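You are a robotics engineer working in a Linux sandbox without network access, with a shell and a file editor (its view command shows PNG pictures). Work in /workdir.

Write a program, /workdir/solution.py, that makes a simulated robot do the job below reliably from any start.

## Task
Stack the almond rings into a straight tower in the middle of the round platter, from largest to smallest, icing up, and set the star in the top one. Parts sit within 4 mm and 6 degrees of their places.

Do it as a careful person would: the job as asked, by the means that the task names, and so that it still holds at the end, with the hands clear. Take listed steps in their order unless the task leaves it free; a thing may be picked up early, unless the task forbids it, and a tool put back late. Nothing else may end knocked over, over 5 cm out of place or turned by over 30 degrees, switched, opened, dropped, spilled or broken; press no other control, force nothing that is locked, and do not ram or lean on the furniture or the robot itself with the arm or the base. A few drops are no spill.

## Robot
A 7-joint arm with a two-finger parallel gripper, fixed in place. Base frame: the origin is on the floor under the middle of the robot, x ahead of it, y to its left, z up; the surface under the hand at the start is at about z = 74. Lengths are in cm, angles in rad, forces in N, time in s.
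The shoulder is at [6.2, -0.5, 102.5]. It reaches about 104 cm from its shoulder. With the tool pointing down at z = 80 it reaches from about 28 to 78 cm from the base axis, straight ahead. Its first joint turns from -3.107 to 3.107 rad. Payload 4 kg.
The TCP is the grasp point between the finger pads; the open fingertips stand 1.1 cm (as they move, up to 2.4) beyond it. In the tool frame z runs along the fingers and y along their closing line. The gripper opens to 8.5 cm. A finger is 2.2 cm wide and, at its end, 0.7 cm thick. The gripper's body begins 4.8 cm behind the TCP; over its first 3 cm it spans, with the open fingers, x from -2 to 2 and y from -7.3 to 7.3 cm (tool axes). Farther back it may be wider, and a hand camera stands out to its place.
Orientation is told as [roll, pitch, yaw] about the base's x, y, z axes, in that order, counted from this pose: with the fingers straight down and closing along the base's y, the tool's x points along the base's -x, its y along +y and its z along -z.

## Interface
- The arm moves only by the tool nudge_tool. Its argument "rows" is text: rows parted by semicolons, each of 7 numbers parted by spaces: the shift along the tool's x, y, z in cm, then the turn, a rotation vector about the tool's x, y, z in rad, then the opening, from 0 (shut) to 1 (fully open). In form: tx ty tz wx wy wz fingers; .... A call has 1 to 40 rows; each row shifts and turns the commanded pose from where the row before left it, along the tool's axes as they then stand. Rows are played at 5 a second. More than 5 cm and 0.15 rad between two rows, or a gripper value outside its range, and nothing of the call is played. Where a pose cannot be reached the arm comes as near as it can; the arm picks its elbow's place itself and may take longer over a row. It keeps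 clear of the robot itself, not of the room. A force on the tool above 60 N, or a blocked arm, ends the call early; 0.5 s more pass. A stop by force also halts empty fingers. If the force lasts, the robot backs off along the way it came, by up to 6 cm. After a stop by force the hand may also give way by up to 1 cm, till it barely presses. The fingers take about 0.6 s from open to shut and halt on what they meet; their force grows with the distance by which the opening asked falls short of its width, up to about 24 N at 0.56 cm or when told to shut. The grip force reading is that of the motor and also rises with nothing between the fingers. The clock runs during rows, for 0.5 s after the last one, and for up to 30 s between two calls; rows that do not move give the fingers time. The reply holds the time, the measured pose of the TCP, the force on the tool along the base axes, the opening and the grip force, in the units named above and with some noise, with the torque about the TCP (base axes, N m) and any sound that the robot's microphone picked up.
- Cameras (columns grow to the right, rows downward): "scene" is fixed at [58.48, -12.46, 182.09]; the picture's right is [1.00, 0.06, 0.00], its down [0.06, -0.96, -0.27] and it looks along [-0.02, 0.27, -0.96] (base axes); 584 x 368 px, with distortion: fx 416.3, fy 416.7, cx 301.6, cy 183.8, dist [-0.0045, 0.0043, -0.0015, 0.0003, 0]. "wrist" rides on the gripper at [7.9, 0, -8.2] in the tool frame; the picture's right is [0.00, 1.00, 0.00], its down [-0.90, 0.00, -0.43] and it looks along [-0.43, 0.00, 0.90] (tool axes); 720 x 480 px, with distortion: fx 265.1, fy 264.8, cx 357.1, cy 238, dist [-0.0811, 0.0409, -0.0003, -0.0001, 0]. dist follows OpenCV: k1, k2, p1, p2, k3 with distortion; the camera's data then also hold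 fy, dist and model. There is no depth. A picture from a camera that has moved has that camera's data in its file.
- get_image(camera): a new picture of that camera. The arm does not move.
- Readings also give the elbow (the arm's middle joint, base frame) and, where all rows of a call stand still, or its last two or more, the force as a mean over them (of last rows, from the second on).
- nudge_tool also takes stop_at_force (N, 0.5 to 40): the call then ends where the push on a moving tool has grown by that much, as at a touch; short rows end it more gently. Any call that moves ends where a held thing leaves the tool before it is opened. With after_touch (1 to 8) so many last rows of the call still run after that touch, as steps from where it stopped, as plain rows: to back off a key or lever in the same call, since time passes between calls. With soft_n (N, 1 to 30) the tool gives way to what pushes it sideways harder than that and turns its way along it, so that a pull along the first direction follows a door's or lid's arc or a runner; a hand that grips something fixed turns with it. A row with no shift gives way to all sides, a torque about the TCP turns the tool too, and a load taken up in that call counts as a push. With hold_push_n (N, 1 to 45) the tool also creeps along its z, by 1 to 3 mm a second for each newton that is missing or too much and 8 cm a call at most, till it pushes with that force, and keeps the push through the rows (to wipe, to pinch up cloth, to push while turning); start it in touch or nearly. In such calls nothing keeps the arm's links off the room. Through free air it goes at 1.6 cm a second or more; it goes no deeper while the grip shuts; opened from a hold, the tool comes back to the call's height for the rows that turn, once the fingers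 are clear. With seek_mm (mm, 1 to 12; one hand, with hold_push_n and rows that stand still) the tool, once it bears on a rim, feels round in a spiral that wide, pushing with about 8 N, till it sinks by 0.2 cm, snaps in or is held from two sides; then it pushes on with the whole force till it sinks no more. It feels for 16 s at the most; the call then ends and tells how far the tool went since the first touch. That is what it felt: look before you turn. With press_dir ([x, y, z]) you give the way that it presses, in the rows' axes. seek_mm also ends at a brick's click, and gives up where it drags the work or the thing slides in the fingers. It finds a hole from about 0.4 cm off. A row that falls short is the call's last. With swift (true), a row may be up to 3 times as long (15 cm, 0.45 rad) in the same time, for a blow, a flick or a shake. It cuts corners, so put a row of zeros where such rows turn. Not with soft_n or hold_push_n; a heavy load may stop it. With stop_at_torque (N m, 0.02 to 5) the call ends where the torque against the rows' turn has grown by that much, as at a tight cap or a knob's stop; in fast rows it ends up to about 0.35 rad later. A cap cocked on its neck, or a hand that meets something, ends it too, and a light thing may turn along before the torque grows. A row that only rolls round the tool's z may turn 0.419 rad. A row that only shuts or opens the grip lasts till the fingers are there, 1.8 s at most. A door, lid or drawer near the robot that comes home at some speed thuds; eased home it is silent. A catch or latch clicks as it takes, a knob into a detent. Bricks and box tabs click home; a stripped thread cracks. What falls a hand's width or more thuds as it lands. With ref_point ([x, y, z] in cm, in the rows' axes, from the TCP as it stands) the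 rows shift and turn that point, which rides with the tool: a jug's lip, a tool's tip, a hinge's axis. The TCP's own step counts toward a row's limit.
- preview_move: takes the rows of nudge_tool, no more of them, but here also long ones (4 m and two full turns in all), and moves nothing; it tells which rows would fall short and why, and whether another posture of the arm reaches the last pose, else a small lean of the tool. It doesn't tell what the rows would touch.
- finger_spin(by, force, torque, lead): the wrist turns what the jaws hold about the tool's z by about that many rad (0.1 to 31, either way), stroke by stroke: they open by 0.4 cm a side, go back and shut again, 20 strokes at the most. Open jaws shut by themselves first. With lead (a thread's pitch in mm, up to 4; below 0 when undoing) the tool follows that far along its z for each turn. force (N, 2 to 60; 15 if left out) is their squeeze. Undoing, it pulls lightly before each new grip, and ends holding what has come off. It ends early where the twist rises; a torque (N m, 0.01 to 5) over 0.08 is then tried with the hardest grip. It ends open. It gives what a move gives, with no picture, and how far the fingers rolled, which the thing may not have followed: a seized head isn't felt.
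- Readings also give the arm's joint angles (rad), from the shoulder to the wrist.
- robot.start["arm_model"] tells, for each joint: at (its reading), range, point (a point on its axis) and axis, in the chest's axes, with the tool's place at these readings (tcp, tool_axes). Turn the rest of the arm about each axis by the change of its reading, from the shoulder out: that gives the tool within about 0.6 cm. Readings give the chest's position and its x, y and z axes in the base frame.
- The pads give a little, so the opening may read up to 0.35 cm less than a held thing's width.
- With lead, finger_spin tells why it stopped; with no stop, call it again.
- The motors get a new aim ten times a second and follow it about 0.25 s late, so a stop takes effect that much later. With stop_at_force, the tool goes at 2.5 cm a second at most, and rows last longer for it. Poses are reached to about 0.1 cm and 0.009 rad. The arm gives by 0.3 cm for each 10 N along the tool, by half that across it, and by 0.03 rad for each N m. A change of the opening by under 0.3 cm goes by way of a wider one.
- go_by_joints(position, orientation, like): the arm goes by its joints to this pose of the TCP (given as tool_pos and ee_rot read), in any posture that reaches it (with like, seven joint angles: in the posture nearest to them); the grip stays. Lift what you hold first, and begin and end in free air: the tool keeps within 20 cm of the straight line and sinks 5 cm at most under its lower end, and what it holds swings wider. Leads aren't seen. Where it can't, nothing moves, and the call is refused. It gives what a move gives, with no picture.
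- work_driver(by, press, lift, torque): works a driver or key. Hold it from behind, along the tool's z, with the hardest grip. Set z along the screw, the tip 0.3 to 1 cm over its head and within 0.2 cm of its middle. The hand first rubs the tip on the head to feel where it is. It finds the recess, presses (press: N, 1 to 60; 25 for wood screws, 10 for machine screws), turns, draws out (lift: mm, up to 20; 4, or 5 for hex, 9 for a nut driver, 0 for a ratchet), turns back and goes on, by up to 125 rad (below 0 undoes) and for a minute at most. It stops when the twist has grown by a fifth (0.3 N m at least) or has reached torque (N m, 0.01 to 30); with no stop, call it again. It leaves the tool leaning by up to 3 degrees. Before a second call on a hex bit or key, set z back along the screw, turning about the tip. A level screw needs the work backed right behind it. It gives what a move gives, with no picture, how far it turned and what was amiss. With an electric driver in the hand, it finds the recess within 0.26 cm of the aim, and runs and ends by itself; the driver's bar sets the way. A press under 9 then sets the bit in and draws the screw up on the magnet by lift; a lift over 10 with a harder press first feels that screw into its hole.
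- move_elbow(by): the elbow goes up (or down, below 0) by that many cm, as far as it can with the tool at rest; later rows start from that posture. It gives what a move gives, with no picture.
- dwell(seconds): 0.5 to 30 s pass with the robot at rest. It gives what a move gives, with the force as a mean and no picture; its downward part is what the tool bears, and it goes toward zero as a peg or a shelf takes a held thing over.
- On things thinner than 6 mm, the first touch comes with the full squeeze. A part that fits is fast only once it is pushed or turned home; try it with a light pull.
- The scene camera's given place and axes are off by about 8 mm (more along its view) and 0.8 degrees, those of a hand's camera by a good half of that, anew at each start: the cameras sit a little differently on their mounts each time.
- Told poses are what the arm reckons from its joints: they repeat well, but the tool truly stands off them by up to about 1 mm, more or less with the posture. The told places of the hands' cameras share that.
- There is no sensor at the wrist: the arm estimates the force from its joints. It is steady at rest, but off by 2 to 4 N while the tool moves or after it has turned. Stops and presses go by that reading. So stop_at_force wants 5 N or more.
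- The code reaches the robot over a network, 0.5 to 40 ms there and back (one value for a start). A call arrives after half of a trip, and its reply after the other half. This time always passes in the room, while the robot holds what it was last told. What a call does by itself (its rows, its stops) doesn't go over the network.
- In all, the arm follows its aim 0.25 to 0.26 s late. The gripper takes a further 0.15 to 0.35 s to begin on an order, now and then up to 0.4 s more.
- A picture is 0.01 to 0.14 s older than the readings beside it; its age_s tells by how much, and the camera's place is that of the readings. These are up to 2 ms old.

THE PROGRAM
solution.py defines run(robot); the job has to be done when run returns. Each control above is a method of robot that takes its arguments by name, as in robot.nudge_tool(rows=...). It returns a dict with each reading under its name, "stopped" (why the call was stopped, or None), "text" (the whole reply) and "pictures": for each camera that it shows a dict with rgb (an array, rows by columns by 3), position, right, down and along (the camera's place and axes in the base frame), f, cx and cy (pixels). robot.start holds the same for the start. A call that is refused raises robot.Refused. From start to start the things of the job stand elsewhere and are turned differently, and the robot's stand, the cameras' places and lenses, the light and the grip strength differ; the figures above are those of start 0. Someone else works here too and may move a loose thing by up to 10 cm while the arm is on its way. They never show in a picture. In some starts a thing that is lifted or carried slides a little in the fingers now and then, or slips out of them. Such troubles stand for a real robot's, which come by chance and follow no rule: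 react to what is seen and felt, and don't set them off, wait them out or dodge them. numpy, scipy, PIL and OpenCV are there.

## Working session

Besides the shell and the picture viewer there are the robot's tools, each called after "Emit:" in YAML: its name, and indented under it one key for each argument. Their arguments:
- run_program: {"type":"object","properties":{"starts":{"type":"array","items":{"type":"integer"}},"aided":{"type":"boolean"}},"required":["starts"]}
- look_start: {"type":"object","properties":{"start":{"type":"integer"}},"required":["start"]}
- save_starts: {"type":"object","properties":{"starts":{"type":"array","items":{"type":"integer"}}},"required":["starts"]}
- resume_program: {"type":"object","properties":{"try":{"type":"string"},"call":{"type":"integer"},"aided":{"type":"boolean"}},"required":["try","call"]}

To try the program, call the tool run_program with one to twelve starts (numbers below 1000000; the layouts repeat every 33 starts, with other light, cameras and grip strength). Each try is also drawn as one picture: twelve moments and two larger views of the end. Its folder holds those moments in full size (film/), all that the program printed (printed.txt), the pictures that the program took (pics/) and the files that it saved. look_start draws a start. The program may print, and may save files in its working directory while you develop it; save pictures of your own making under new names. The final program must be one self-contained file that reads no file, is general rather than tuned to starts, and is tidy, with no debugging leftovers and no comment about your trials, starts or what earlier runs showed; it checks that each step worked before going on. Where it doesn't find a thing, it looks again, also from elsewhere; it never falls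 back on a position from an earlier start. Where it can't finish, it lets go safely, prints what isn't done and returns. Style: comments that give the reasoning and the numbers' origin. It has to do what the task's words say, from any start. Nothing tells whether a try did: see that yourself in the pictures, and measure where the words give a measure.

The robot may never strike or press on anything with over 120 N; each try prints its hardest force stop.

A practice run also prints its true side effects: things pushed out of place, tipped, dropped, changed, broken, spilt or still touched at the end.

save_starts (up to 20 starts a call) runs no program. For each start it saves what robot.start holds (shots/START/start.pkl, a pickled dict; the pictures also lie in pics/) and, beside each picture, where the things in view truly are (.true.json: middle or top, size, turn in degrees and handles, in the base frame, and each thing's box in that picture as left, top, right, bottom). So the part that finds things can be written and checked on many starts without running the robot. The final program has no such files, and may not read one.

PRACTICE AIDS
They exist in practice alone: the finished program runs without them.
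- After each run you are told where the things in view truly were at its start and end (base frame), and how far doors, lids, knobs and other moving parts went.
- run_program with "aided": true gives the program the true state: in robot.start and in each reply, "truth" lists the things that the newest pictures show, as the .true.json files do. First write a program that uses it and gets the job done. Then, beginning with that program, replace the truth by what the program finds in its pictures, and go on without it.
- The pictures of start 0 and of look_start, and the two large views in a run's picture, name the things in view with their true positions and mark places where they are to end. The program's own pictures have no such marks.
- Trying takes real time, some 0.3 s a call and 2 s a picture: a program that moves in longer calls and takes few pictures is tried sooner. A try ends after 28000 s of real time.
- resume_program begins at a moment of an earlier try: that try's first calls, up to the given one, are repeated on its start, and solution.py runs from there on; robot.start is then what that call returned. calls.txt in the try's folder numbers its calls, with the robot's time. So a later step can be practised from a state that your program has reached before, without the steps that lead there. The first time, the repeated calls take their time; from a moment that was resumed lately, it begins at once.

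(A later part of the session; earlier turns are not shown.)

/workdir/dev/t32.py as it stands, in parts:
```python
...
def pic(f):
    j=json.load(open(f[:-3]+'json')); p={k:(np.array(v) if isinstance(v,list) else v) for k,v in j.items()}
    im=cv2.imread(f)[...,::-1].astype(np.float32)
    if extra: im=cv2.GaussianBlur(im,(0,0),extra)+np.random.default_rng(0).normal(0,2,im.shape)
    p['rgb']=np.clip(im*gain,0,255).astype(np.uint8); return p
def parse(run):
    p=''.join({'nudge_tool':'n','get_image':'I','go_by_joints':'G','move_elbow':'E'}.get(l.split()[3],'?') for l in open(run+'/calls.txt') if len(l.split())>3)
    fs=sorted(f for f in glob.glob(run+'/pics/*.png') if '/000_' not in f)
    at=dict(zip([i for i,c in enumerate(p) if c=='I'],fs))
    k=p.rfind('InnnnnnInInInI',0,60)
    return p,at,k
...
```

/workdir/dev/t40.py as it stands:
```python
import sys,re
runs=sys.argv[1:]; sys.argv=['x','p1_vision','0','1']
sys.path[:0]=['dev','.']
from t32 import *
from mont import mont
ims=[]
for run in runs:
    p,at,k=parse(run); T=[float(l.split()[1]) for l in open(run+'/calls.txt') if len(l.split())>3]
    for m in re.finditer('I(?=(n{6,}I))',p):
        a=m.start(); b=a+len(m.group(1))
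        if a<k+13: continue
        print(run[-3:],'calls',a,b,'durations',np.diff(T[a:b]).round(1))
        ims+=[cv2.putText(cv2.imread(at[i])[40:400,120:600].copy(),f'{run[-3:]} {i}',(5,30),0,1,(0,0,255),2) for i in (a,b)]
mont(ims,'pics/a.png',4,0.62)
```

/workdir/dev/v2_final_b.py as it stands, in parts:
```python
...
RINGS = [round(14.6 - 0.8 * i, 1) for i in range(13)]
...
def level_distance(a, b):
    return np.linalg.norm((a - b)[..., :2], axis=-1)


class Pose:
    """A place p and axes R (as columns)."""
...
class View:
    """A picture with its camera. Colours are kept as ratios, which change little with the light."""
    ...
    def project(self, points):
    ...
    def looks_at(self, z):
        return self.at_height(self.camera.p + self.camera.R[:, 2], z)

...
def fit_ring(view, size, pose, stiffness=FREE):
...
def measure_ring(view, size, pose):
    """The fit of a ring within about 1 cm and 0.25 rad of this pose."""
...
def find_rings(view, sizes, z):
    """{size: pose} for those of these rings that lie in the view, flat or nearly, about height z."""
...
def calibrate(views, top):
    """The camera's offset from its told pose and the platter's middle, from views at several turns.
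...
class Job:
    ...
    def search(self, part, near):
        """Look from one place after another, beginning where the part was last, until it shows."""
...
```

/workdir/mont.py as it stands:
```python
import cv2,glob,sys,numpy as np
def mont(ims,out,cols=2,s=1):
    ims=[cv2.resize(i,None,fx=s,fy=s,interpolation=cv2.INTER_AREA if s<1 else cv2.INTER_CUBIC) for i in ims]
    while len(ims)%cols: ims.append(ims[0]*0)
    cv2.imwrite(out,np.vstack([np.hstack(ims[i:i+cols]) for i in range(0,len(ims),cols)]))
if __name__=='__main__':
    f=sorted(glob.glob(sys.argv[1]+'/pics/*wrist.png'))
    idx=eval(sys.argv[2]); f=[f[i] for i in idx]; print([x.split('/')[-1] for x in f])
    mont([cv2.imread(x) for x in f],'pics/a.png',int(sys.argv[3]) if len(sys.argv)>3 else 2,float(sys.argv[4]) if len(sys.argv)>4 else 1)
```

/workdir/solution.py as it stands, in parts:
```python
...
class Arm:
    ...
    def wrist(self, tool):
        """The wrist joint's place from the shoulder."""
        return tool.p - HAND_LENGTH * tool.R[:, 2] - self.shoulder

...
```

View /workdir/pics/a.png

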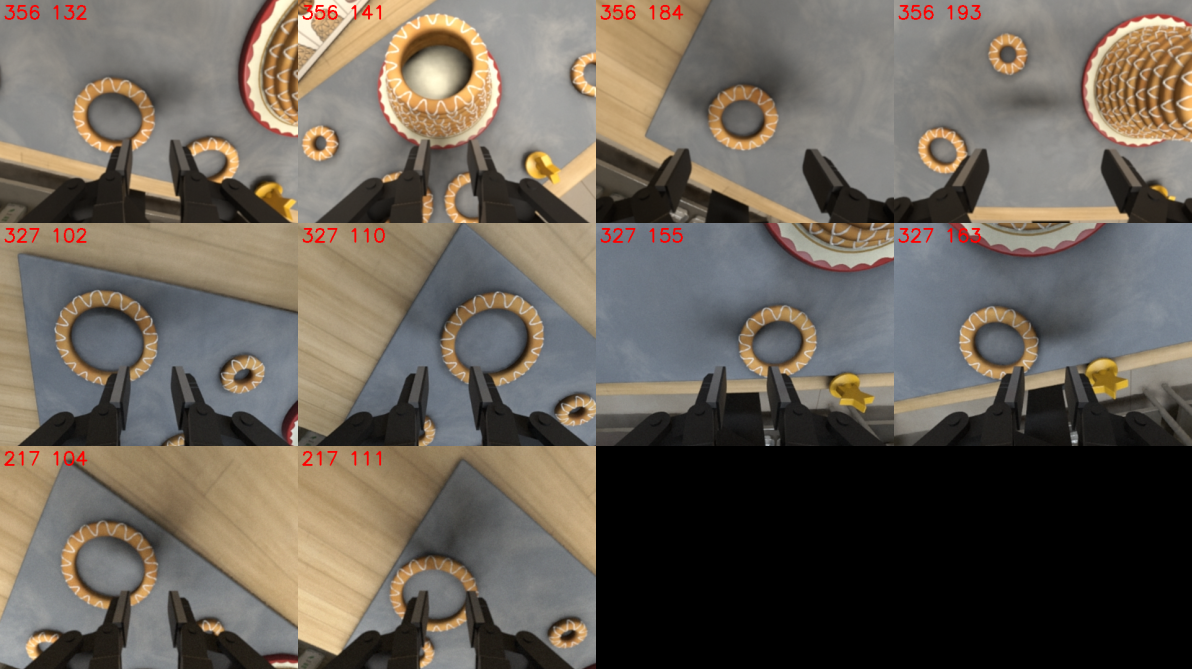

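Emit:
run_program:
  starts: [528,529,553,555,556,560,7001,12345,54321,99991,250007,777777]

```text
start 528: the program ran to its end; ended at 398 s after 237 calls; force stops 0; side effects: none; picture: runs/025_start528/film.png
truly, at the start (base frame, cm): cake platter middle [57.7, 27.2, 75.6], turned -45.0 degrees; almond ring middle [24.1, 43.8, 75.6], turned -45.0 degrees; almond ring middle [63.1, 4.2, 75.6], turned -8.0 degrees; almond ring middle [86.2, 4.5, 75.6], turned 29.0 degrees; almond ring middle [47.1, 43.5, 75.6], turned 66.0 degrees; almond ring middle [78.4, -11.8, 75.6], turned 67.0 degrees; almond ring middle [36.5, 55.5, 75.6], turned 140.0 degrees; almond ring middle [74.4, 17.0, 75.6], turned 177.0 degrees; almond ring middle [35.1, 31.4, 75.6], turned -146.0 degrees; almond ring middle [42.2, 20.1, 75.6], turned -109.0 degrees; almond ring middle [24.1, 43.8, 75.6], turned -72.0 degrees; almond ring middle [63.1, 4.2, 75.6], turned -35.0 degrees; almond ring middle [86.2, 4.5, 75.6], turned 2.0 degrees; almond ring middle [47.1, 43.5, 75.6], turned 39.0 degrees; star topper middle [44.8, 8.4, 76.6], turned 95.0 degrees
truly, at the end (base frame, cm): cake platter middle [57.7, 27.2, 75.6], turned -45.0 degrees; almond ring middle [57.8, 27.2, 76.8], turned -89.0 degrees; almond ring middle [57.8, 27.2, 78.0], turned 6.0 degrees; almond ring middle [57.7, 27.2, 79.2], turned 17.0 degrees; almond ring middle [57.8, 27.2, 80.4], turned 41.0 degrees; almond ring middle [57.8, 27.2, 81.6], turned 67.0 degrees; almond ring middle [57.8, 27.2, 82.8], turned 102.0 degrees; almond ring middle [57.8, 27.3, 84.0], turned 179.0 degrees; almond ring middle [57.7, 27.2, 85.2], turned -178.0 degrees; almond ring middle [57.8, 27.2, 86.4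], turned -116.0 degrees; almond ring middle [57.7, 27.2, 87.6], turned -110.0 degrees; almond ring middle [57.7, 27.2, 88.8], turned -18.0 degrees; almond ring middle [57.8, 27.2, 90.0], turned 30.0 degrees; almond ring middle [57.7, 27.3, 91.2], turned 25.0 degrees; star topper middle [57.8, 27.2, 93.2], turned 135.0 degrees; grey work board middle [54.6, 24.0, 74.5], turned -45.0 degrees
All rings and the star are in place.

start 529: the program ran to its end; ended at 382 s after 240 calls; force stops 0; side effects: none; picture: runs/025_start529/film.png
truly, at the start (base frame, cm): cake platter middle [43.7, 41.4, 75.6], turned -45.0 degrees; almond ring middle [10.1, 58.0, 75.6], turned -45.0 degrees; almond ring middle [49.0, 18.4, 75.6], turned -8.0 degrees; almond ring middle [72.2, 18.7, 75.6], turned 29.0 degrees; almond ring middle [33.1, 57.6, 75.6], turned 66.0 degrees; almond ring middle [65.6, -0.9, 75.4], turned -8.0 degrees; almond ring middle [22.5, 69.7, 75.6], turned 140.0 degrees; almond ring middle [60.3, 31.2, 75.6], turned 177.0 degrees; almond ring middle [19.3, 47.2, 75.6], turned 141.0 degrees; almond ring middle [28.2, 34.3, 75.6], turned -109.0 degrees; almond ring middle [10.1, 58.0, 75.6], turned -72.0 degrees; almond ring middle [49.0, 18.4, 75.6], turned -35.0 degrees; almond ring middle [72.2, 18.7, 75.6], turned 2.0 degrees; almond ring middle [33.1, 57.6, 75.6], turned 39.0 degrees; star topper middle [35.2, 25.0, 77.6], turned 174.0 degrees
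truly, at the end (base frame, cm): cake platter middle [43.7, 41.4, 75.6], turned -45.0 degrees; almond ring middle [43.8, 41.4, 76.8], turned -84.0 degrees; almond ring middle [43.7, 41.4, 78.0], turned 16.0 degrees; almond ring middle [43.8, 41.4, 79.2], turned 68.0 degrees; almond ring middle [43.7, 41.4, 80.4], turned 46.0 degrees; almond ring middle [43.8, 41.4, 81.6], turned 13.0 degrees; almond ring middle [43.8, 41.4, 82.8], turned 135.0 degrees; almond ring middle [43.7, 41.4, 84.0], turned -169.0 degrees; almond ring middle [43.7, 41.4, 85.2], turned 106.0 degrees; almond ring middle [43.7, 41.4, 86.4], turned -118.0 degrees; almond ring middle [43.7, 41.4, 87.6], turned -112.0 degrees; almond ring middle [43.7, 41.4, 88.8], turned -17.0 degrees; almond ring middle [43.7, 41.4, 90.0], turned 31.0 degrees; almond ring middle [43.7, 41.4, 91.2], turned 27.0 degrees; star topper middle [43.7, 41.4, 93.2], turned 136.0 degrees; grey work board middle [40.5, 38.2, 74.5], turned -45.0 degrees
All rings and the star are in place.

start 553: the program ran to its end; ended at 404 s after 241 calls; force stops 0; side effects: none; picture: runs/025_start553/film.png
truly, at the start (base frame, cm): cake platter middle [54.0, 37.7, 75.6], turned -44.0 degrees; almond ring middle [20.3, 53.9, 75.6], turned -44.0 degrees; almond ring middle [59.6, 14.8, 75.6], turned -7.0 degrees; almond ring middle [82.7, 15.2, 75.6], turned 30.0 degrees; almond ring middle [43.2, 53.8, 75.6], turned 67.0 degrees; almond ring middle [73.5, -1.6, 75.6], turned -170.0 degrees; almond ring middle [32.5, 65.7, 75.6], turned 141.0 degrees; almond ring middle [70.8, 27.6, 75.6], turned 178.0 degrees; almond ring middle [31.4, 41.6, 75.6], turned -145.0 degrees; almond ring middle [38.6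, 30.4, 75.6], turned -108.0 degrees; almond ring middle [20.3, 53.9, 75.6], turned -71.0 degrees; almond ring middle [59.6, 14.8, 75.6], turned -34.0 degrees; almond ring middle [82.7, 15.2, 75.6], turned 3.0 degrees; almond ring middle [43.2, 53.8, 75.6], turned 40.0 degrees; star topper middle [45.9, 23.4, 77.6], turned 59.0 degrees; grey work board middle [50.9, 34.4, 74.5], turned -44.0 degrees
truly, at the end (base frame, cm): cake platter middle [54.0, 37.7, 75.6], turned -44.0 degrees; almond ring middle [54.1, 37.7, 76.8], turned -67.0 degrees; almond ring middle [54.1, 37.8, 78.0], turned 1.0 degrees; almond ring middle [54.0, 37.7, 79.2], turned 36.0 degrees; almond ring middle [54.2, 37.7, 80.4], turned 46.0 degrees; almond ring middle [54.1, 37.7, 81.6], turned -130.0 degrees; almond ring middle [54.1, 37.7, 82.8], turned 133.0 degrees; almond ring middle [54.1, 37.7, 84.0], turned 179.0 degrees; almond ring middle [54.1, 37.7, 85.2], turned -179.0 degrees; almond ring middle [54.1, 37.7, 86.4], turned -116.0 degrees; almond ring middle [54.1, 37.7, 87.6], turned -112.0 degrees; almond ring middle [54.1, 37.7, 88.8], turned -16.0 degrees; almond ring middle [54.1, 37.7, 90.0], turned 29.0 degrees; almond ring middle [54.1, 37.7, 91.2], turned 28.0 degrees; star topper middle [54.1, 37.7, 93.2], turned 135.0 degrees; grey work board middle [50.9, 34.4, 74.5], turned -44.0 degrees
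All rings and the star are in place.

start 555: the program ran to its end; ended at 416 s after 249 calls; force stops 0; side effects: none; picture: runs/025_start555/film.png
truly, at the start (base frame, cm): cake platter middle [50.1, -16.2, 75.6], turned -91.0 degrees; almond ring middle [38.5, 19.5, 75.6], turned -91.0 degrees; almond ring middle [37.4, -36.0, 75.6], turned -54.0 degrees; almond ring middle [53.7, -52.4, 75.6], turned -17.0 degrees; almond ring middle [54.3, 2.8, 75.6], turned 20.0 degrees; almond ring middle [36.8, -59.8, 75.6], turned 165.0 degrees; almond ring middle [55.5, 18.8, 75.6], turned 94.0 degrees; almond ring middle [54.4, -35.2, 75.6], turned 131.0 degrees; almond ring middle [37.3, 3.0, 75.6], turned 168.0 degrees; almond ring middle [34.2, -10.0, 75.6], turned -155.0 degrees; almond ring middle [38.5, 19.5, 75.6], turned -118.0 degrees; almond ring middle [37.4, -36.0, 75.6], turned -81.0 degrees; almond ring middle [53.7, -52.4, 75.6], turned -44.0 degrees; almond ring middle [54.3, 2.8, 75.6], turned -7.0 degrees; star topper middle [27.4, 1.1, 76.6], turned 29.0 degrees
truly, at the end (base frame, cm): cake platter middle [50.1, -16.2, 75.6], turned -91.0 degrees; almond ring middle [50.1, -16.2, 76.8], turned -128.0 degrees; almond ring middle [50.1, -16.2, 78.0], turned -31.0 degrees; almond ring middle [50.1, -16.2, 79.2], turned -3.0 degrees; almond ring middle [50.1, -16.2, 80.4], turned 2.0 degrees; almond ring middle [50.1, -16.2, 81.6], turned -156.0 degrees; almond ring middle [50.2, -16.2, 82.8], turned 44.0 degrees; almond ring middle [50.1, -16.2, 84.0], turned 147.0 degrees; almond ring middle [50.1, -16.2, 85.2], turned 143.0 degrees; almond ring middle [50.1, -16.2, 86.4], turned -145.0 degrees; almond ring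 middle [50.1, -16.2, 87.6], turned -173.0 degrees; almond ring middle [50.2, -16.3, 88.8], turned -55.0 degrees; almond ring middle [50.0, -16.2, 90.0], turned -10.0 degrees; almond ring middle [50.1, -16.2, 91.2], turned -36.0 degrees; star topper middle [50.1, -16.3, 93.2], turned 89.0 degrees; grey work board middle [45.6, -16.1, 74.5], turned -91.0 degrees
All rings and the star are in place.

start 556: the program ran to its end; ended at 419 s after 250 calls; force stops 0; side effects: none; picture: runs/025_start556/film.png
truly, at the start (base frame, cm): cake platter middle [49.1, -8.4, 75.6], turned -89.0 degrees; almond ring middle [36.5, 26.9, 75.6], turned -89.0 degrees; almond ring middle [36.9, -28.6, 75.6], turned -52.0 degrees; almond ring middle [53.7, -44.5, 75.6], turned -15.0 degrees; almond ring middle [52.7, 10.7, 75.6], turned 22.0 degrees; almond ring middle [36.6, -54.0, 75.4], turned -19.0 degrees; almond ring middle [53.5, 26.7, 75.6], turned 96.0 degrees; almond ring middle [53.9, -27.3, 75.6], turned 133.0 degrees; almond ring middle [35.7, 10.4, 75.6], turned 170.0 degrees; almond ring middle [33.0, -2.7, 75.6], turned -153.0 degrees; almond ring middle [36.5, 26.9, 75.6], turned -116.0 degrees; almond ring middle [36.9, -28.6, 75.6], turned -79.0 degrees; almond ring middle [53.7, -44.5, 75.6], turned -42.0 degrees; almond ring middle [52.7, 10.7, 75.6], turned -5.0 degrees; star topper middle [31.0, -42.8, 77.6], turned -7.0 degrees; grey work board middle [44.6, -8.5, 74.5], turned -89.0 degrees
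truly, at the end (base frame, cm): cake platter middle [49.1, -8.4, 75.6], turned -89.0 degrees; almond ring middle [49.0, -8.4, 76.8], turned -143.0 degrees; almond ring middle [49.1, -8.4, 78.0], turned -26.0 degrees; almond ring middle [49.1, -8.4, 79.2], turned 30.0 degrees; almond ring middle [49.0, -8.3, 80.4], turned 7.0 degrees; almond ring middle [49.1, -8.4, 81.6], turned -3.0 degrees; almond ring middle [49.1, -8.5, 82.8], turned 48.0 degrees; almond ring middle [49.0, -8.4, 84.0], turned 164.0 degrees; almond ring middle [49.1, -8.4, 85.2], turned 133.0 degrees; almond ring middle [49.0, -8.4, 86.4], turned -159.0 degrees; almond ring middle [49.1, -8.4, 87.6], turned -172.0 degrees; almond ring middle [49.1, -8.4, 88.8], turned -54.0 degrees; almond ring middle [49.0, -8.4, 90.0], turned -9.0 degrees; almond ring middle [49.1, -8.4, 91.2], turned -31.0 degrees; star topper middle [49.1, -8.3, 93.2], turned -89.0 degrees; grey work board middle [44.6, -8.5, 74.5], turned -89.0 degrees
All rings and the star are in place.

start 560: the program ran to its end; ended at 400 s after 239 calls; force stops 0; side effects: none; picture: runs/025_start560/film.png
truly, at the start (base frame, cm): cake platter middle [62.5, 28.2, 75.6], turned -47.0 degrees; almond ring middle [29.5, 45.9, 75.6], turned -47.0 degrees; almond ring middle [67.1, 5.1, 75.6], turned -10.0 degrees; almond ring middle [90.2, 4.5, 75.6], turned 27.0 degrees; almond ring middle [52.4, 44.8, 75.6], turned 64.0 degrees; almond ring middle [78.0, -7.3, 75.6], turned 101.0 degrees; almond ring middle [41.0, 56.9, 75.6], turned 145.0 degrees; almond ring middle [80.0, 18.0, 75.6], turned -95.0 degrees; almond ring middle [39.5, 35.1, 75.6], turned -79.0 degrees; almond ring middle [46.7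, 21.6, 75.6], turned -111.0 degrees; almond ring middle [29.5, 45.9, 75.6], turned -74.0 degrees; almond ring middle [67.1, 5.1, 75.6], turned -37.0 degrees; almond ring middle [90.2, 4.5, 75.6], turned 0.0 degrees; almond ring middle [52.4, 44.8, 75.6], turned 37.0 degrees; star topper middle [52.4, 12.4, 77.6], turned -120.0 degrees
truly, at the end (base frame, cm): cake platter middle [62.5, 28.2, 75.6], turned -47.0 degrees; almond ring middle [62.6, 28.2, 76.8], turned -76.0 degrees; almond ring middle [62.5, 28.2, 78.0], turned 1.0 degrees; almond ring middle [62.5, 28.2, 79.2], turned 35.0 degrees; almond ring middle [62.6, 28.2, 80.4], turned 41.0 degrees; almond ring middle [62.5, 28.2, 81.6], turned 98.0 degrees; almond ring middle [62.6, 28.3, 82.8], turned 117.0 degrees; almond ring middle [62.6, 28.2, 84.0], turned -97.0 degrees; almond ring middle [62.6, 28.2, 85.2], turned -96.0 degrees; almond ring middle [62.5, 28.2, 86.4], turned -115.0 degrees; almond ring middle [62.6, 28.2, 87.6], turned -114.0 degrees; almond ring middle [62.6, 28.2, 88.8], turned -21.0 degrees; almond ring middle [62.5, 28.2, 90.0], turned 28.0 degrees; almond ring middle [62.5, 28.2, 91.2], turned 24.0 degrees; star topper middle [62.5, 28.3, 93.2], turned 134.0 degrees; grey work board middle [59.2, 25.1, 74.5], turned -47.0 degrees
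All rings and the star are in place.

start 7001: the program ran to its end; ended at 522 s after 283 calls; force stops 0; side effects: none; picture: runs/025_start7001/film.png
truly, at the start (base frame, cm): cake platter middle [46.7, 30.8, 75.6], turned -44.0 degrees; almond ring middle [12.7, 46.6, 75.6], turned -44.0 degrees; almond ring middle [52.5, 8.0, 75.6], turned -7.0 degrees; almond ring middle [75.6, 8.7, 75.6], turned 30.0 degrees; almond ring middle [35.7, 46.8, 75.6], turned 67.0 degrees; almond ring middle [65.1, -5.7, 75.6], turned 56.0 degrees; almond ring middle [24.8, 58.6, 75.6], turned 141.0 degrees; almond ring middle [63.5, 21.0, 75.6], turned 178.0 degrees; almond ring middle [23.9, 34.5, 75.6], turned -145.0 degrees; almond ring middle [33.0, 21.2, 75.6], turned -35.0 degrees; almond ring middle [12.7, 46.6, 75.6], turned -71.0 degrees; almond ring middle [52.5, 8.0, 75.6], turned -34.0 degrees; almond ring middle [75.6, 8.7, 75.6], turned 3.0 degrees; almond ring middle [35.7, 46.8, 75.6], turned 40.0 degrees; star topper middle [36.6, 13.0, 77.6], turned 155.0 degrees; grey work board middle [43.6, 27.5, 74.5], turned -44.0 degrees
truly, at the end (base frame, cm): cake platter middle [46.7, 30.8, 75.6], turned -44.0 degrees; almond ring middle [46.7, 30.8, 76.8], turned -85.0 degrees; almond ring middle [46.6, 30.9, 78.0], turned 20.0 degrees; almond ring middle [46.7, 30.9, 79.2], turned 56.0 degrees; almond ring middle [46.7, 30.8, 80.4], turned 56.0 degrees; almond ring middle [46.7, 30.9, 81.6], turned 91.0 degrees; almond ring middle [46.7, 30.8, 82.8], turned 120.0 degrees; almond ring middle [46.7, 30.8, 84.0], turned -165.0 degrees; almond ring middle [46.6, 30.9, 85.2], turned -179.0 degrees; almond ring middle [46.6, 30.9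, 86.4], turned -17.0 degrees; almond ring middle [46.7, 30.8, 87.6], turned -111.0 degrees; almond ring middle [46.7, 30.8, 88.8], turned -3.0 degrees; almond ring middle [46.6, 30.9, 90.0], turned 31.0 degrees; almond ring middle [46.7, 30.8, 91.2], turned 29.0 degrees; star topper middle [46.7, 30.9, 93.2], turned 137.0 degrees; grey work board middle [43.6, 27.5, 74.5], turned -44.0 degrees
All rings and the star are in place.

start 12345: the program ran to its end; ended at 444 s after 257 calls; force stops 0; side effects: none; picture: runs/025_start12345/film.png
truly, at the start (base frame, cm): cake platter middle [57.6, 33.3, 75.6], turned -44.0 degrees; almond ring middle [23.7, 49.2, 75.6], turned -44.0 degrees; almond ring middle [63.4, 10.4, 75.6], turned -7.0 degrees; almond ring middle [86.5, 11.1, 75.6], turned 30.0 degrees; almond ring middle [46.7, 49.3, 75.6], turned 67.0 degrees; almond ring middle [76.7, -2.2, 75.6], turned -149.0 degrees; almond ring middle [35.8, 61.1, 75.6], turned 141.0 degrees; almond ring middle [74.5, 23.4, 75.6], turned 178.0 degrees; almond ring middle [34.9, 37.0, 75.6], turned -145.0 degrees; almond ring middle [43.8, 22.8, 75.6], turned 23.0 degrees; almond ring middle [23.7, 49.2, 75.6], turned -71.0 degrees; almond ring middle [63.4, 10.4, 75.6], turned -34.0 degrees; almond ring middle [86.5, 11.1, 75.6], turned 3.0 degrees; almond ring middle [46.7, 49.3, 75.6], turned 40.0 degrees; star topper middle [51.2, 17.9, 77.6], turned -44.0 degrees; grey work board middle [54.5, 30.0, 74.5], turned -44.0 degrees
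truly, at the end (base frame, cm): cake platter middle [57.6, 33.3, 75.6], turned -44.0 degrees; almond ring middle [57.8, 33.3, 76.8], turned -73.0 degrees; almond ring middle [57.7, 33.4, 78.0], turned 18.0 degrees; almond ring middle [57.7, 33.3, 79.2], turned 37.0 degrees; almond ring middle [57.7, 33.2, 80.4], turned 43.0 degrees; almond ring middle [57.7, 33.3, 81.6], turned -128.0 degrees; almond ring middle [57.7, 33.4, 82.8], turned 104.0 degrees; almond ring middle [57.7, 33.3, 84.0], turned 178.0 degrees; almond ring middle [57.8, 33.3, 85.2], turned -162.0 degrees; almond ring middle [57.7, 33.3, 86.4], turned 25.0 degrees; almond ring middle [57.7, 33.2, 87.6], turned -111.0 degrees; almond ring middle [57.7, 33.2, 88.8], turned -18.0 degrees; almond ring middle [57.8, 33.2, 90.0], turned 5.0 degrees; almond ring middle [57.7, 33.3, 91.2], turned 25.0 degrees; star topper middle [57.7, 33.3, 93.2], turned -45.0 degrees; grey work board middle [54.5, 30.0, 74.5], turned -44.0 degrees
All rings and the star are in place.

start 54321: the program ran to its end; ended at 449 s after 261 calls; force stops 0; side effects: none; picture: runs/025_start54321/film.png
truly, at the start (base frame, cm): cake platter middle [57.6, 33.3, 75.6], turned -44.0 degrees; almond ring middle [23.7, 49.2, 75.6], turned -44.0 degrees; almond ring middle [63.4, 10.4, 75.6], turned -7.0 degrees; almond ring middle [86.5, 11.1, 75.6], turned 30.0 degrees; almond ring middle [46.7, 49.3, 75.6], turned 67.0 degrees; almond ring middle [76.7, -2.2, 75.6], turned -149.0 degrees; almond ring middle [35.8, 61.1, 75.6], turned 141.0 degrees; almond ring middle [74.5, 23.4, 75.6], turned 178.0 degrees; almond ring middle [34.9, 37.0, 75.6], turned -145.0 degrees; almond ring middle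 [43.8, 22.8, 75.6], turned 23.0 degrees; almond ring middle [23.7, 49.2, 75.6], turned -71.0 degrees; almond ring middle [63.4, 10.4, 75.6], turned -34.0 degrees; almond ring middle [86.5, 11.1, 75.6], turned 3.0 degrees; almond ring middle [46.7, 49.3, 75.6], turned 40.0 degrees; star topper middle [51.2, 17.9, 77.6], turned -44.0 degrees; grey work board middle [54.5, 30.0, 74.5], turned -44.0 degrees
truly, at the end (base frame, cm): cake platter middle [57.6, 33.3, 75.6], turned -44.0 degrees; almond ring middle [57.7, 33.3, 76.8], turned -72.0 degrees; almond ring middle [57.6, 33.3, 78.0], turned 2.0 degrees; almond ring middle [57.7, 33.3, 79.2], turned 54.0 degrees; almond ring middle [57.7, 33.3, 80.4], turned 45.0 degrees; almond ring middle [57.7, 33.3, 81.6], turned -129.0 degrees; almond ring middle [57.7, 33.3, 82.8], turned 104.0 degrees; almond ring middle [57.7, 33.3, 84.0], turned 148.0 degrees; almond ring middle [57.7, 33.3, 85.2], turned -164.0 degrees; almond ring middle [57.6, 33.3, 86.4], turned 21.0 degrees; almond ring middle [57.7, 33.2, 87.6], turned -111.0 degrees; almond ring middle [57.7, 33.3, 88.8], turned -18.0 degrees; almond ring middle [57.6, 33.2, 90.0], turned 30.0 degrees; almond ring middle [57.6, 33.2, 91.2], turned 26.0 degrees; star topper middle [57.5, 33.2, 93.2], turned -44.0 degrees; grey work board middle [54.5, 30.0, 74.5], turned -44.0 degrees
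All rings and the star are in place.

start 99991: the program ran to its end; ended at 410 s after 246 calls; force stops 0; side effects: none; picture: runs/025_start99991/film.png
truly, at the start (base frame, cm): cake platter middle [43.7, 41.4, 75.6], turned -45.0 degrees; almond ring middle [10.1, 58.0, 75.6], turned -45.0 degrees; almond ring middle [49.0, 18.4, 75.6], turned -8.0 degrees; almond ring middle [72.2, 18.7, 75.6], turned 29.0 degrees; almond ring middle [33.1, 57.6, 75.6], turned 66.0 degrees; almond ring middle [65.6, -0.9, 75.4], turned -8.0 degrees; almond ring middle [22.5, 69.7, 75.6], turned 140.0 degrees; almond ring middle [60.3, 31.2, 75.6], turned 177.0 degrees; almond ring middle [19.3, 47.2, 75.6], turned 141.0 degrees; almond ring middle [28.2, 34.3, 75.6], turned -109.0 degrees; almond ring middle [10.1, 58.0, 75.6], turned -72.0 degrees; almond ring middle [49.0, 18.4, 75.6], turned -35.0 degrees; almond ring middle [72.2, 18.7, 75.6], turned 2.0 degrees; almond ring middle [33.1, 57.6, 75.6], turned 39.0 degrees; star topper middle [35.2, 25.0, 77.6], turned 174.0 degrees; grey work board middle [40.5, 38.2, 74.5], turned -45.0 degrees
truly, at the end (base frame, cm): cake platter middle [43.7, 41.4, 75.6], turned -45.0 degrees; almond ring middle [43.7, 41.5, 76.8], turned -70.0 degrees; almond ring middle [43.7, 41.5, 78.0], turned 16.0 degrees; almond ring middle [43.7, 41.5, 79.2], turned 69.0 degrees; almond ring middle [43.7, 41.5, 80.4], turned 45.0 degrees; almond ring middle [43.7, 41.4, 81.6], turned 15.0 degrees; almond ring middle [43.8, 41.5, 82.8], turned 148.0 degrees; almond ring middle [43.7, 41.4, 84.0], turned -167.0 degrees; almond ring middle [43.7, 41.4, 85.2], turned 106.0 degrees; almond ring middle [43.8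, 41.4, 86.4], turned -116.0 degrees; almond ring middle [43.8, 41.4, 87.6], turned -113.0 degrees; almond ring middle [43.7, 41.5, 88.8], turned -18.0 degrees; almond ring middle [43.7, 41.5, 90.0], turned 30.0 degrees; almond ring middle [43.7, 41.4, 91.2], turned 26.0 degrees; star topper middle [43.7, 41.4, 93.2], turned 135.0 degrees; grey work board middle [40.5, 38.2, 74.5], turned -45.0 degrees
All rings and the star are in place.

start 250007: the program ran to its end; ended at 420 s after 252 calls; force stops 0; side effects: none; picture: runs/025_start250007/film.png
truly, at the start (base frame, cm): cake platter middle [62.5, 28.2, 75.6], turned -47.0 degrees; almond ring middle [29.5, 45.9, 75.6], turned -47.0 degrees; almond ring middle [67.1, 5.1, 75.6], turned -10.0 degrees; almond ring middle [90.2, 4.5, 75.6], turned 27.0 degrees; almond ring middle [52.4, 44.8, 75.6], turned 64.0 degrees; almond ring middle [78.0, -7.3, 75.6], turned 101.0 degrees; almond ring middle [41.0, 56.9, 75.6], turned 145.0 degrees; almond ring middle [80.0, 18.0, 75.6], turned -95.0 degrees; almond ring middle [39.5, 35.1, 75.6], turned -79.0 degrees; almond ring middle [46.7, 21.6, 75.6], turned -111.0 degrees; almond ring middle [29.5, 45.9, 75.6], turned -74.0 degrees; almond ring middle [67.1, 5.1, 75.6], turned -37.0 degrees; almond ring middle [90.2, 4.5, 75.6], turned 0.0 degrees; almond ring middle [52.4, 44.8, 75.6], turned 37.0 degrees; star topper middle [52.4, 12.4, 77.6], turned -120.0 degrees
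truly, at the end (base frame, cm): cake platter middle [62.5, 28.2, 75.6], turned -47.0 degrees; almond ring middle [62.6, 28.2, 76.8], turned -77.0 degrees; almond ring middle [62.5, 28.2, 78.0], turned 16.0 degrees; almond ring middle [62.5, 28.2, 79.2], turned 34.0 degrees; almond ring middle [62.6, 28.2, 80.4], turned 42.0 degrees; almond ring middle [62.6, 28.2, 81.6], turned 111.0 degrees; almond ring middle [62.6, 28.2, 82.8], turned 116.0 degrees; almond ring middle [62.6, 28.2, 84.0], turned -96.0 degrees; almond ring middle [62.6, 28.3, 85.2], turned -96.0 degrees; almond ring middle [62.5, 28.3, 86.4], turned -116.0 degrees; almond ring middle [62.6, 28.2, 87.6], turned -113.0 degrees; almond ring middle [62.6, 28.3, 88.8], turned -21.0 degrees; almond ring middle [62.5, 28.2, 90.0], turned 28.0 degrees; almond ring middle [62.6, 28.2, 91.2], turned 23.0 degrees; star topper middle [62.6, 28.2, 93.2], turned 133.0 degrees; grey work board middle [59.2, 25.1, 74.5], turned -47.0 degrees
All rings and the star are in place.

start 777777: the program ran to its end; ended at 401 s after 239 calls; force stops 0; side effects: none; picture: runs/025_start777777/film.png
truly, at the start (base frame, cm): cake platter middle [57.7, 27.2, 75.6], turned -45.0 degrees; almond ring middle [24.1, 43.8, 75.6], turned -45.0 degrees; almond ring middle [63.1, 4.2, 75.6], turned -8.0 degrees; almond ring middle [86.2, 4.5, 75.6], turned 29.0 degrees; almond ring middle [47.1, 43.5, 75.6], turned 66.0 degrees; almond ring middle [78.4, -11.8, 75.6], turned 67.0 degrees; almond ring middle [36.5, 55.5, 75.6], turned 140.0 degrees; almond ring middle [74.4, 17.0, 75.6], turned 177.0 degrees; almond ring middle [35.1, 31.4, 75.6], turned -146.0 degrees; almond ring middle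 [42.2, 20.1, 75.6], turned -109.0 degrees; almond ring middle [24.1, 43.8, 75.6], turned -72.0 degrees; almond ring middle [63.1, 4.2, 75.6], turned -35.0 degrees; almond ring middle [86.2, 4.5, 75.6], turned 2.0 degrees; almond ring middle [47.1, 43.5, 75.6], turned 39.0 degrees; star topper middle [44.8, 8.4, 76.6], turned 95.0 degrees; grey work board middle [54.6, 24.0, 74.5], turned -45.0 degrees
truly, at the end (base frame, cm): cake platter middle [57.7, 27.2, 75.6], turned -45.0 degrees; almond ring middle [57.9, 27.2, 76.8], turned -90.0 degrees; almond ring middle [57.8, 27.2, 78.0], turned 19.0 degrees; almond ring middle [57.8, 27.3, 79.2], turned 52.0 degrees; almond ring middle [57.8, 27.2, 80.4], turned 40.0 degrees; almond ring middle [57.8, 27.3, 81.6], turned 71.0 degrees; almond ring middle [57.8, 27.3, 82.8], turned 100.0 degrees; almond ring middle [57.7, 27.2, 84.0], turned 178.0 degrees; almond ring middle [57.8, 27.2, 85.2], turned -164.0 degrees; almond ring middle [57.8, 27.2, 86.4], turned -118.0 degrees; almond ring middle [57.8, 27.2, 87.6], turned -112.0 degrees; almond ring middle [57.8, 27.2, 88.8], turned -19.0 degrees; almond ring middle [57.7, 27.2, 90.0], turned 22.0 degrees; almond ring middle [57.8, 27.2, 91.2], turned 25.0 degrees; star topper middle [57.8, 27.2, 93.2], turned 135.0 degrees; grey work board middle [54.6, 24.0, 74.5], turned -45.0 degrees
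All rings and the star are in place.
```

```bash
cd /workdir && md5sum solution.py runs/025_start777777/solution.py && grep -c -E "open\(|pickle|truth|CHAOS" solution.py; for s in 528 529 553 555 556 560 7001 12345 54321 99991 250007 777777; do python3 - $s <<'E'
import sys
s=sys.argv[1]
p=''.join({'nudge_tool':'n','get_image':'I','go_by_joints':'G','move_elbow':'E'}.get(l.split()[3],'?') for l in open(f'runs/025_start{s}/calls.txt') if len(l.split())>3)
print(s,p.replace('nInnnnnInInnnnI','.'))
E
done; python3 dev/t40.py runs/025_start555 runs/025_start556 runs/025_start7001 runs/025_start12345 runs/025_start54321 runs/025_start99991 runs/025_start250007; python3 - <<'E'
import glob,cv2
from mont import mont
mont([cv2.imread(sorted(glob.glob(d+'/pics/*wrist.png'))[-1])[90:350,230:490] for d in sorted(glob.glob('runs/025_*'))],'pics/b.png',6,0.75)
E
```

```text
01e7b7ffb7f4d0f5d58a976cb81be25b  solution.py
01e7b7ffb7f4d0f5d58a976cb81be25b  runs/025_start777777/solution.py
0
528 GIInInnnnnnInInInInI..nInInI............n
529 GIInInnnnnnInInInInI..nInInI..nInnnnnnInInnnnI.........n
553 GIInInnnnnnInInInInI..nInInI.......nI....nI.n
555 GIInInnnnnnInInInInInI..nInInI..nInnnnnnnI..........n
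556 GIInInnnnnnInInInInInI..nInInIE..nInnnnnnInInnnnI.nInnnnnnI........n
560 GIInInnnnnnInInInInI..nInInI.........nInnnnnInInInnnnI..n
7001 GIInInnnnnnInInInInI..nInInI...nInInInInInInInInInInInInInInInInInInInInInInI.........n
12345 GIInInnnnnnInInInInI.nInnnnnn.nInInI.........nInnnnnnnInInnnnnInInInnnnI..n
54321 GIInInnnnnnInInInInI..nInInInInnnnnnnI.....nInnnnnnnI....nInnnnnInInInnnnI.nI.n
99991 GIInInnnnnnInInInInI..nInInI..nInInInInnnnnnInInnnnI........nI.n
250007 GIInInnnnnnInInInInI..nInInI...nInnnnnnInI......nInnnnnInInInnnnI.nI.n
777777 GIInInnnnnnInInInInI..nInInI.........nInnnnnInInInnnnI..n
555 calls 89 97 durations [4.2 4.  1.2 2.  1.1 1.5 1.8]
556 calls 90 97 durations [3.9 2.7 2.2 1.1 1.5 4.3]
556 calls 121 128 durations [3.3 4.  1.1 1.3 1.5 1.8]
345 calls 36 44 durations [2.3 4.  1.3 2.  1.1 1.5 2.1]
345 calls 200 208 durations [1.3 4.  1.8 1.1 1.5 1.5 2.2]
321 calls 57 65 durations [4.5 4.1 1.1 1.5 1.2 1.1 1.9]
321 calls 142 150 durations [2.5 4.1 1.1 1.5 1.4 1.5 1.8]
991 calls 93 100 durations [3.6 2.7 2.2 1.1 1.6 4.2]
007 calls 102 109 durations [3.3 4.  1.3 1.4 1.5 1.7]
```

View /workdir/pics/a.png

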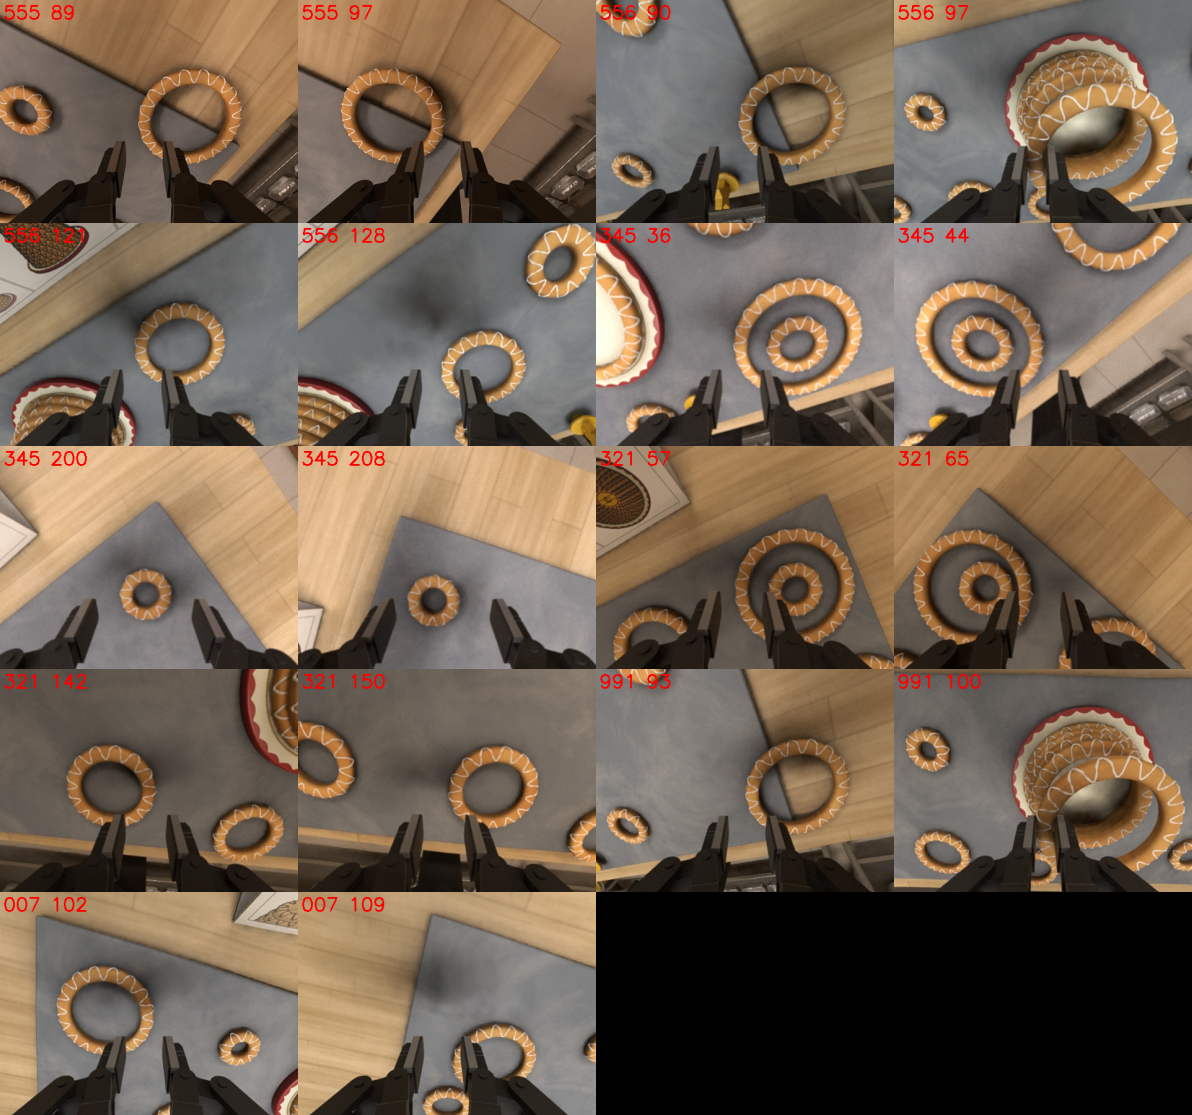

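View /workdir/pics/b.png

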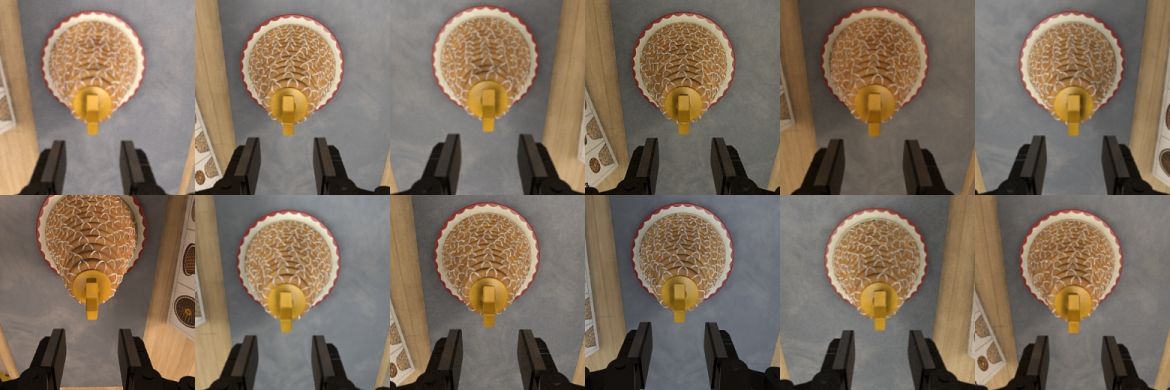

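```bash
cd /workdir && cat > dev/t41.py <<'E'
import sys,re
sys.argv=['x','p1_vision','0','1']
sys.path[:0]=['dev','.']
from t32 import *
from mont import mont
run='runs/025_start7001'; p,at,k=parse(run)
mount,top,mis=calibrate([View(pic(at[k+d]),Pose()) for d in (7,9,11,13)],np.r_[46.7,30.8,76.2])
m=re.search('(nI){15,}',p); idx=[i for i in range(m.start(),m.end()) if p[i]=='I']
ims=[]
for i in idx:
    v=View(pic(at[i]),mount); f=find_rings(v,RINGS[5:],75.6)
    print(i,'looks at',v.looks_at(75.6)[:2].round(0),'h %.0f'%(v.camera.p[2]-75),sorted(f,reverse=True), f[10.6].p.round(1) if 10.6 in f else '')
    ims.append(cv2.putText(cv2.imread(at[i]),str(i),(5,60),0,2,(0,0,255),4))
mont(ims[:24],'pics/a.png',6,0.3)
E
python3 dev/t41.py
```

```text
100 looks at [41. 32.] h 23 [9.8, 7.4, 6.6, 5.0] 
102 looks at [64. -1.] h 17 [9.8, 5.8] 
104 looks at [64. -5.] h 25 [9.8, 8.2, 6.6, 5.8] 
106 looks at [49. 25.] h 21 [9.8, 8.2] 
108 looks at [48. 24.] h 21 [6.6] 
110 looks at [50. 23.] h 23 [9.8, 9.0, 8.2, 5.0] 
112 looks at [50. 22.] h 22 [8.2] 
114 looks at [65. -6.] h 25 [6.6, 5.8] 
116 looks at [ 89. -23.] h 23 [] 
118 looks at [ 89. -23.] h 23 [] 
120 looks at [ 90. -23.] h 21 [] 
122 looks at [ 89. -23.] h 23 [] 
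124 looks at [54. 16.] h 23 [9.8] 
126 looks at [63. 32.] h 23 [9.8, 5.8] 
128 looks at [35. 18.] h 23 [9.0, 8.2, 6.6] 
130 looks at [ 5. 34.] h 21 [7.4] 
132 looks at [ 6. 33.] h 21 [9.0, 8.2, 7.4] 
134 looks at [ 6. 34.] h 23 [9.0, 8.2, 7.4] 
136 looks at [ 8. 35.] h 21 [9.0, 7.4] 
138 looks at [51. 47.] h 24 [9.8] 
140 looks at [24. 60.] h 18 [10.6, 7.4] [24.8 58.7 75.6]
142 looks at [24. 60.] h 18 [10.6, 5.0] [24.9 58.7 75.6]
144 looks at [24. 59.] h 20 [10.6] [24.9 58.8 75.5]
146 looks at [24. 60.] h 18 [10.6, 9.0, 7.4] [24.9 58.7 75.6]
148 looks at [21. 59.] h 18 [10.6] [24.9 58.7 75.6]
```

View /workdir/pics/a.png

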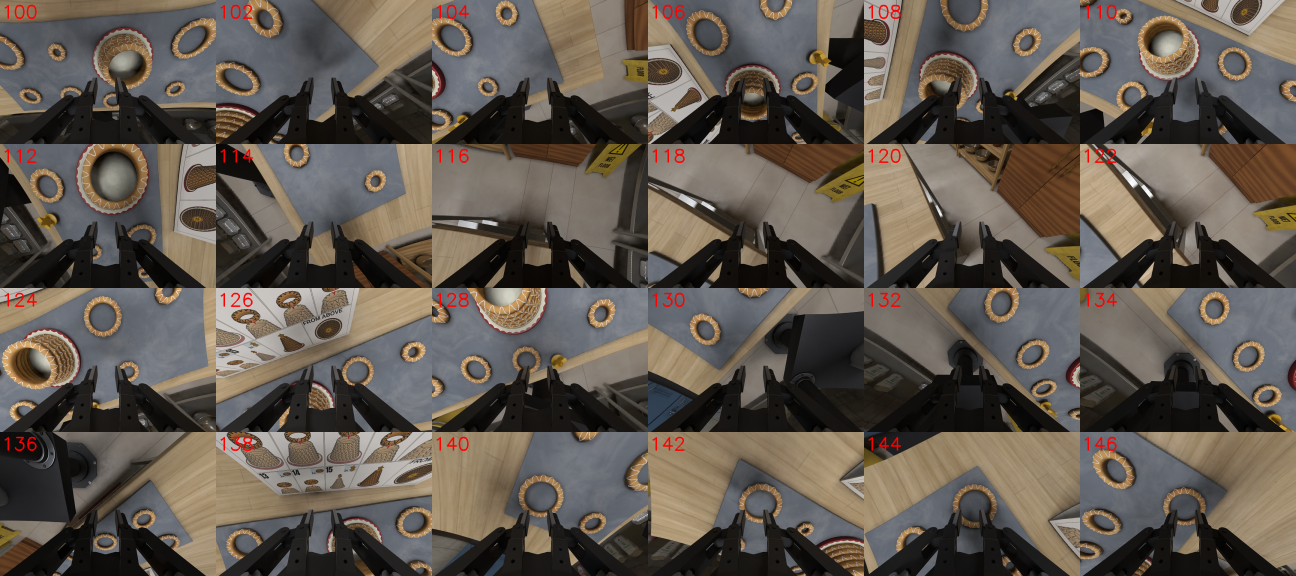

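```bash
cd /workdir && cat > dev/t42.py <<'E'
import sys,re
mod=sys.argv[1]; sys.argv=['x',mod,'0','1']
sys.path[:0]=['dev','.']
from t32 import *
run='runs/025_start7001'; p,at,k=parse(run)
mount,top,mis=calibrate([View(pic(at[k+d]),Pose()) for d in (7,9,11,13)],np.r_[46.7,30.8,76.2])
for i in [i for i in at if k+13<i<102 and (p[i+1:i+6]=='nnnnn' or p[i-4:i]=='nnnn' and p[i+1:i+3]=='nI' or p[i+1:i+3]=='nI' and p[i-2]=='I')]:
    v=View(pic(at[i]),mount)
    for first in (0,4,5):
        f=find_rings(v,RINGS[first:],75.6)
        if 10.6 in f and level_distance(f[10.6].p,np.array([24.8,58.6,0]))>3:
            a=fit_ring(v,10.6,f[10.6]); b=measure_ring(v,11.4,f[10.6])
            print(mod,i,first,'10.6 at',f[10.6].p.round(1),'match %.2f seen %.2f'%(a.match,a.seen),'| as 11.4: %.2f'%b.match,'dist %.0f'%np.linalg.norm(v.camera.p-f[10.6].p),'px',v.project(f[10.6].p).round(0)); break
E
(python3 dev/t42.py p1_vision > /tmp/a.txt 2>&1 & python3 dev/t42.py p1_old > /tmp/b.txt 2>&1; wait; cat /tmp/a.txt /tmp/b.txt)
```

```text
p1_vision 85 0 10.6 at [64.7 -5.3 75.7] match 0.78 seen 0.68 | as 11.4: 0.92 dist 43 px [688. 290.]
```

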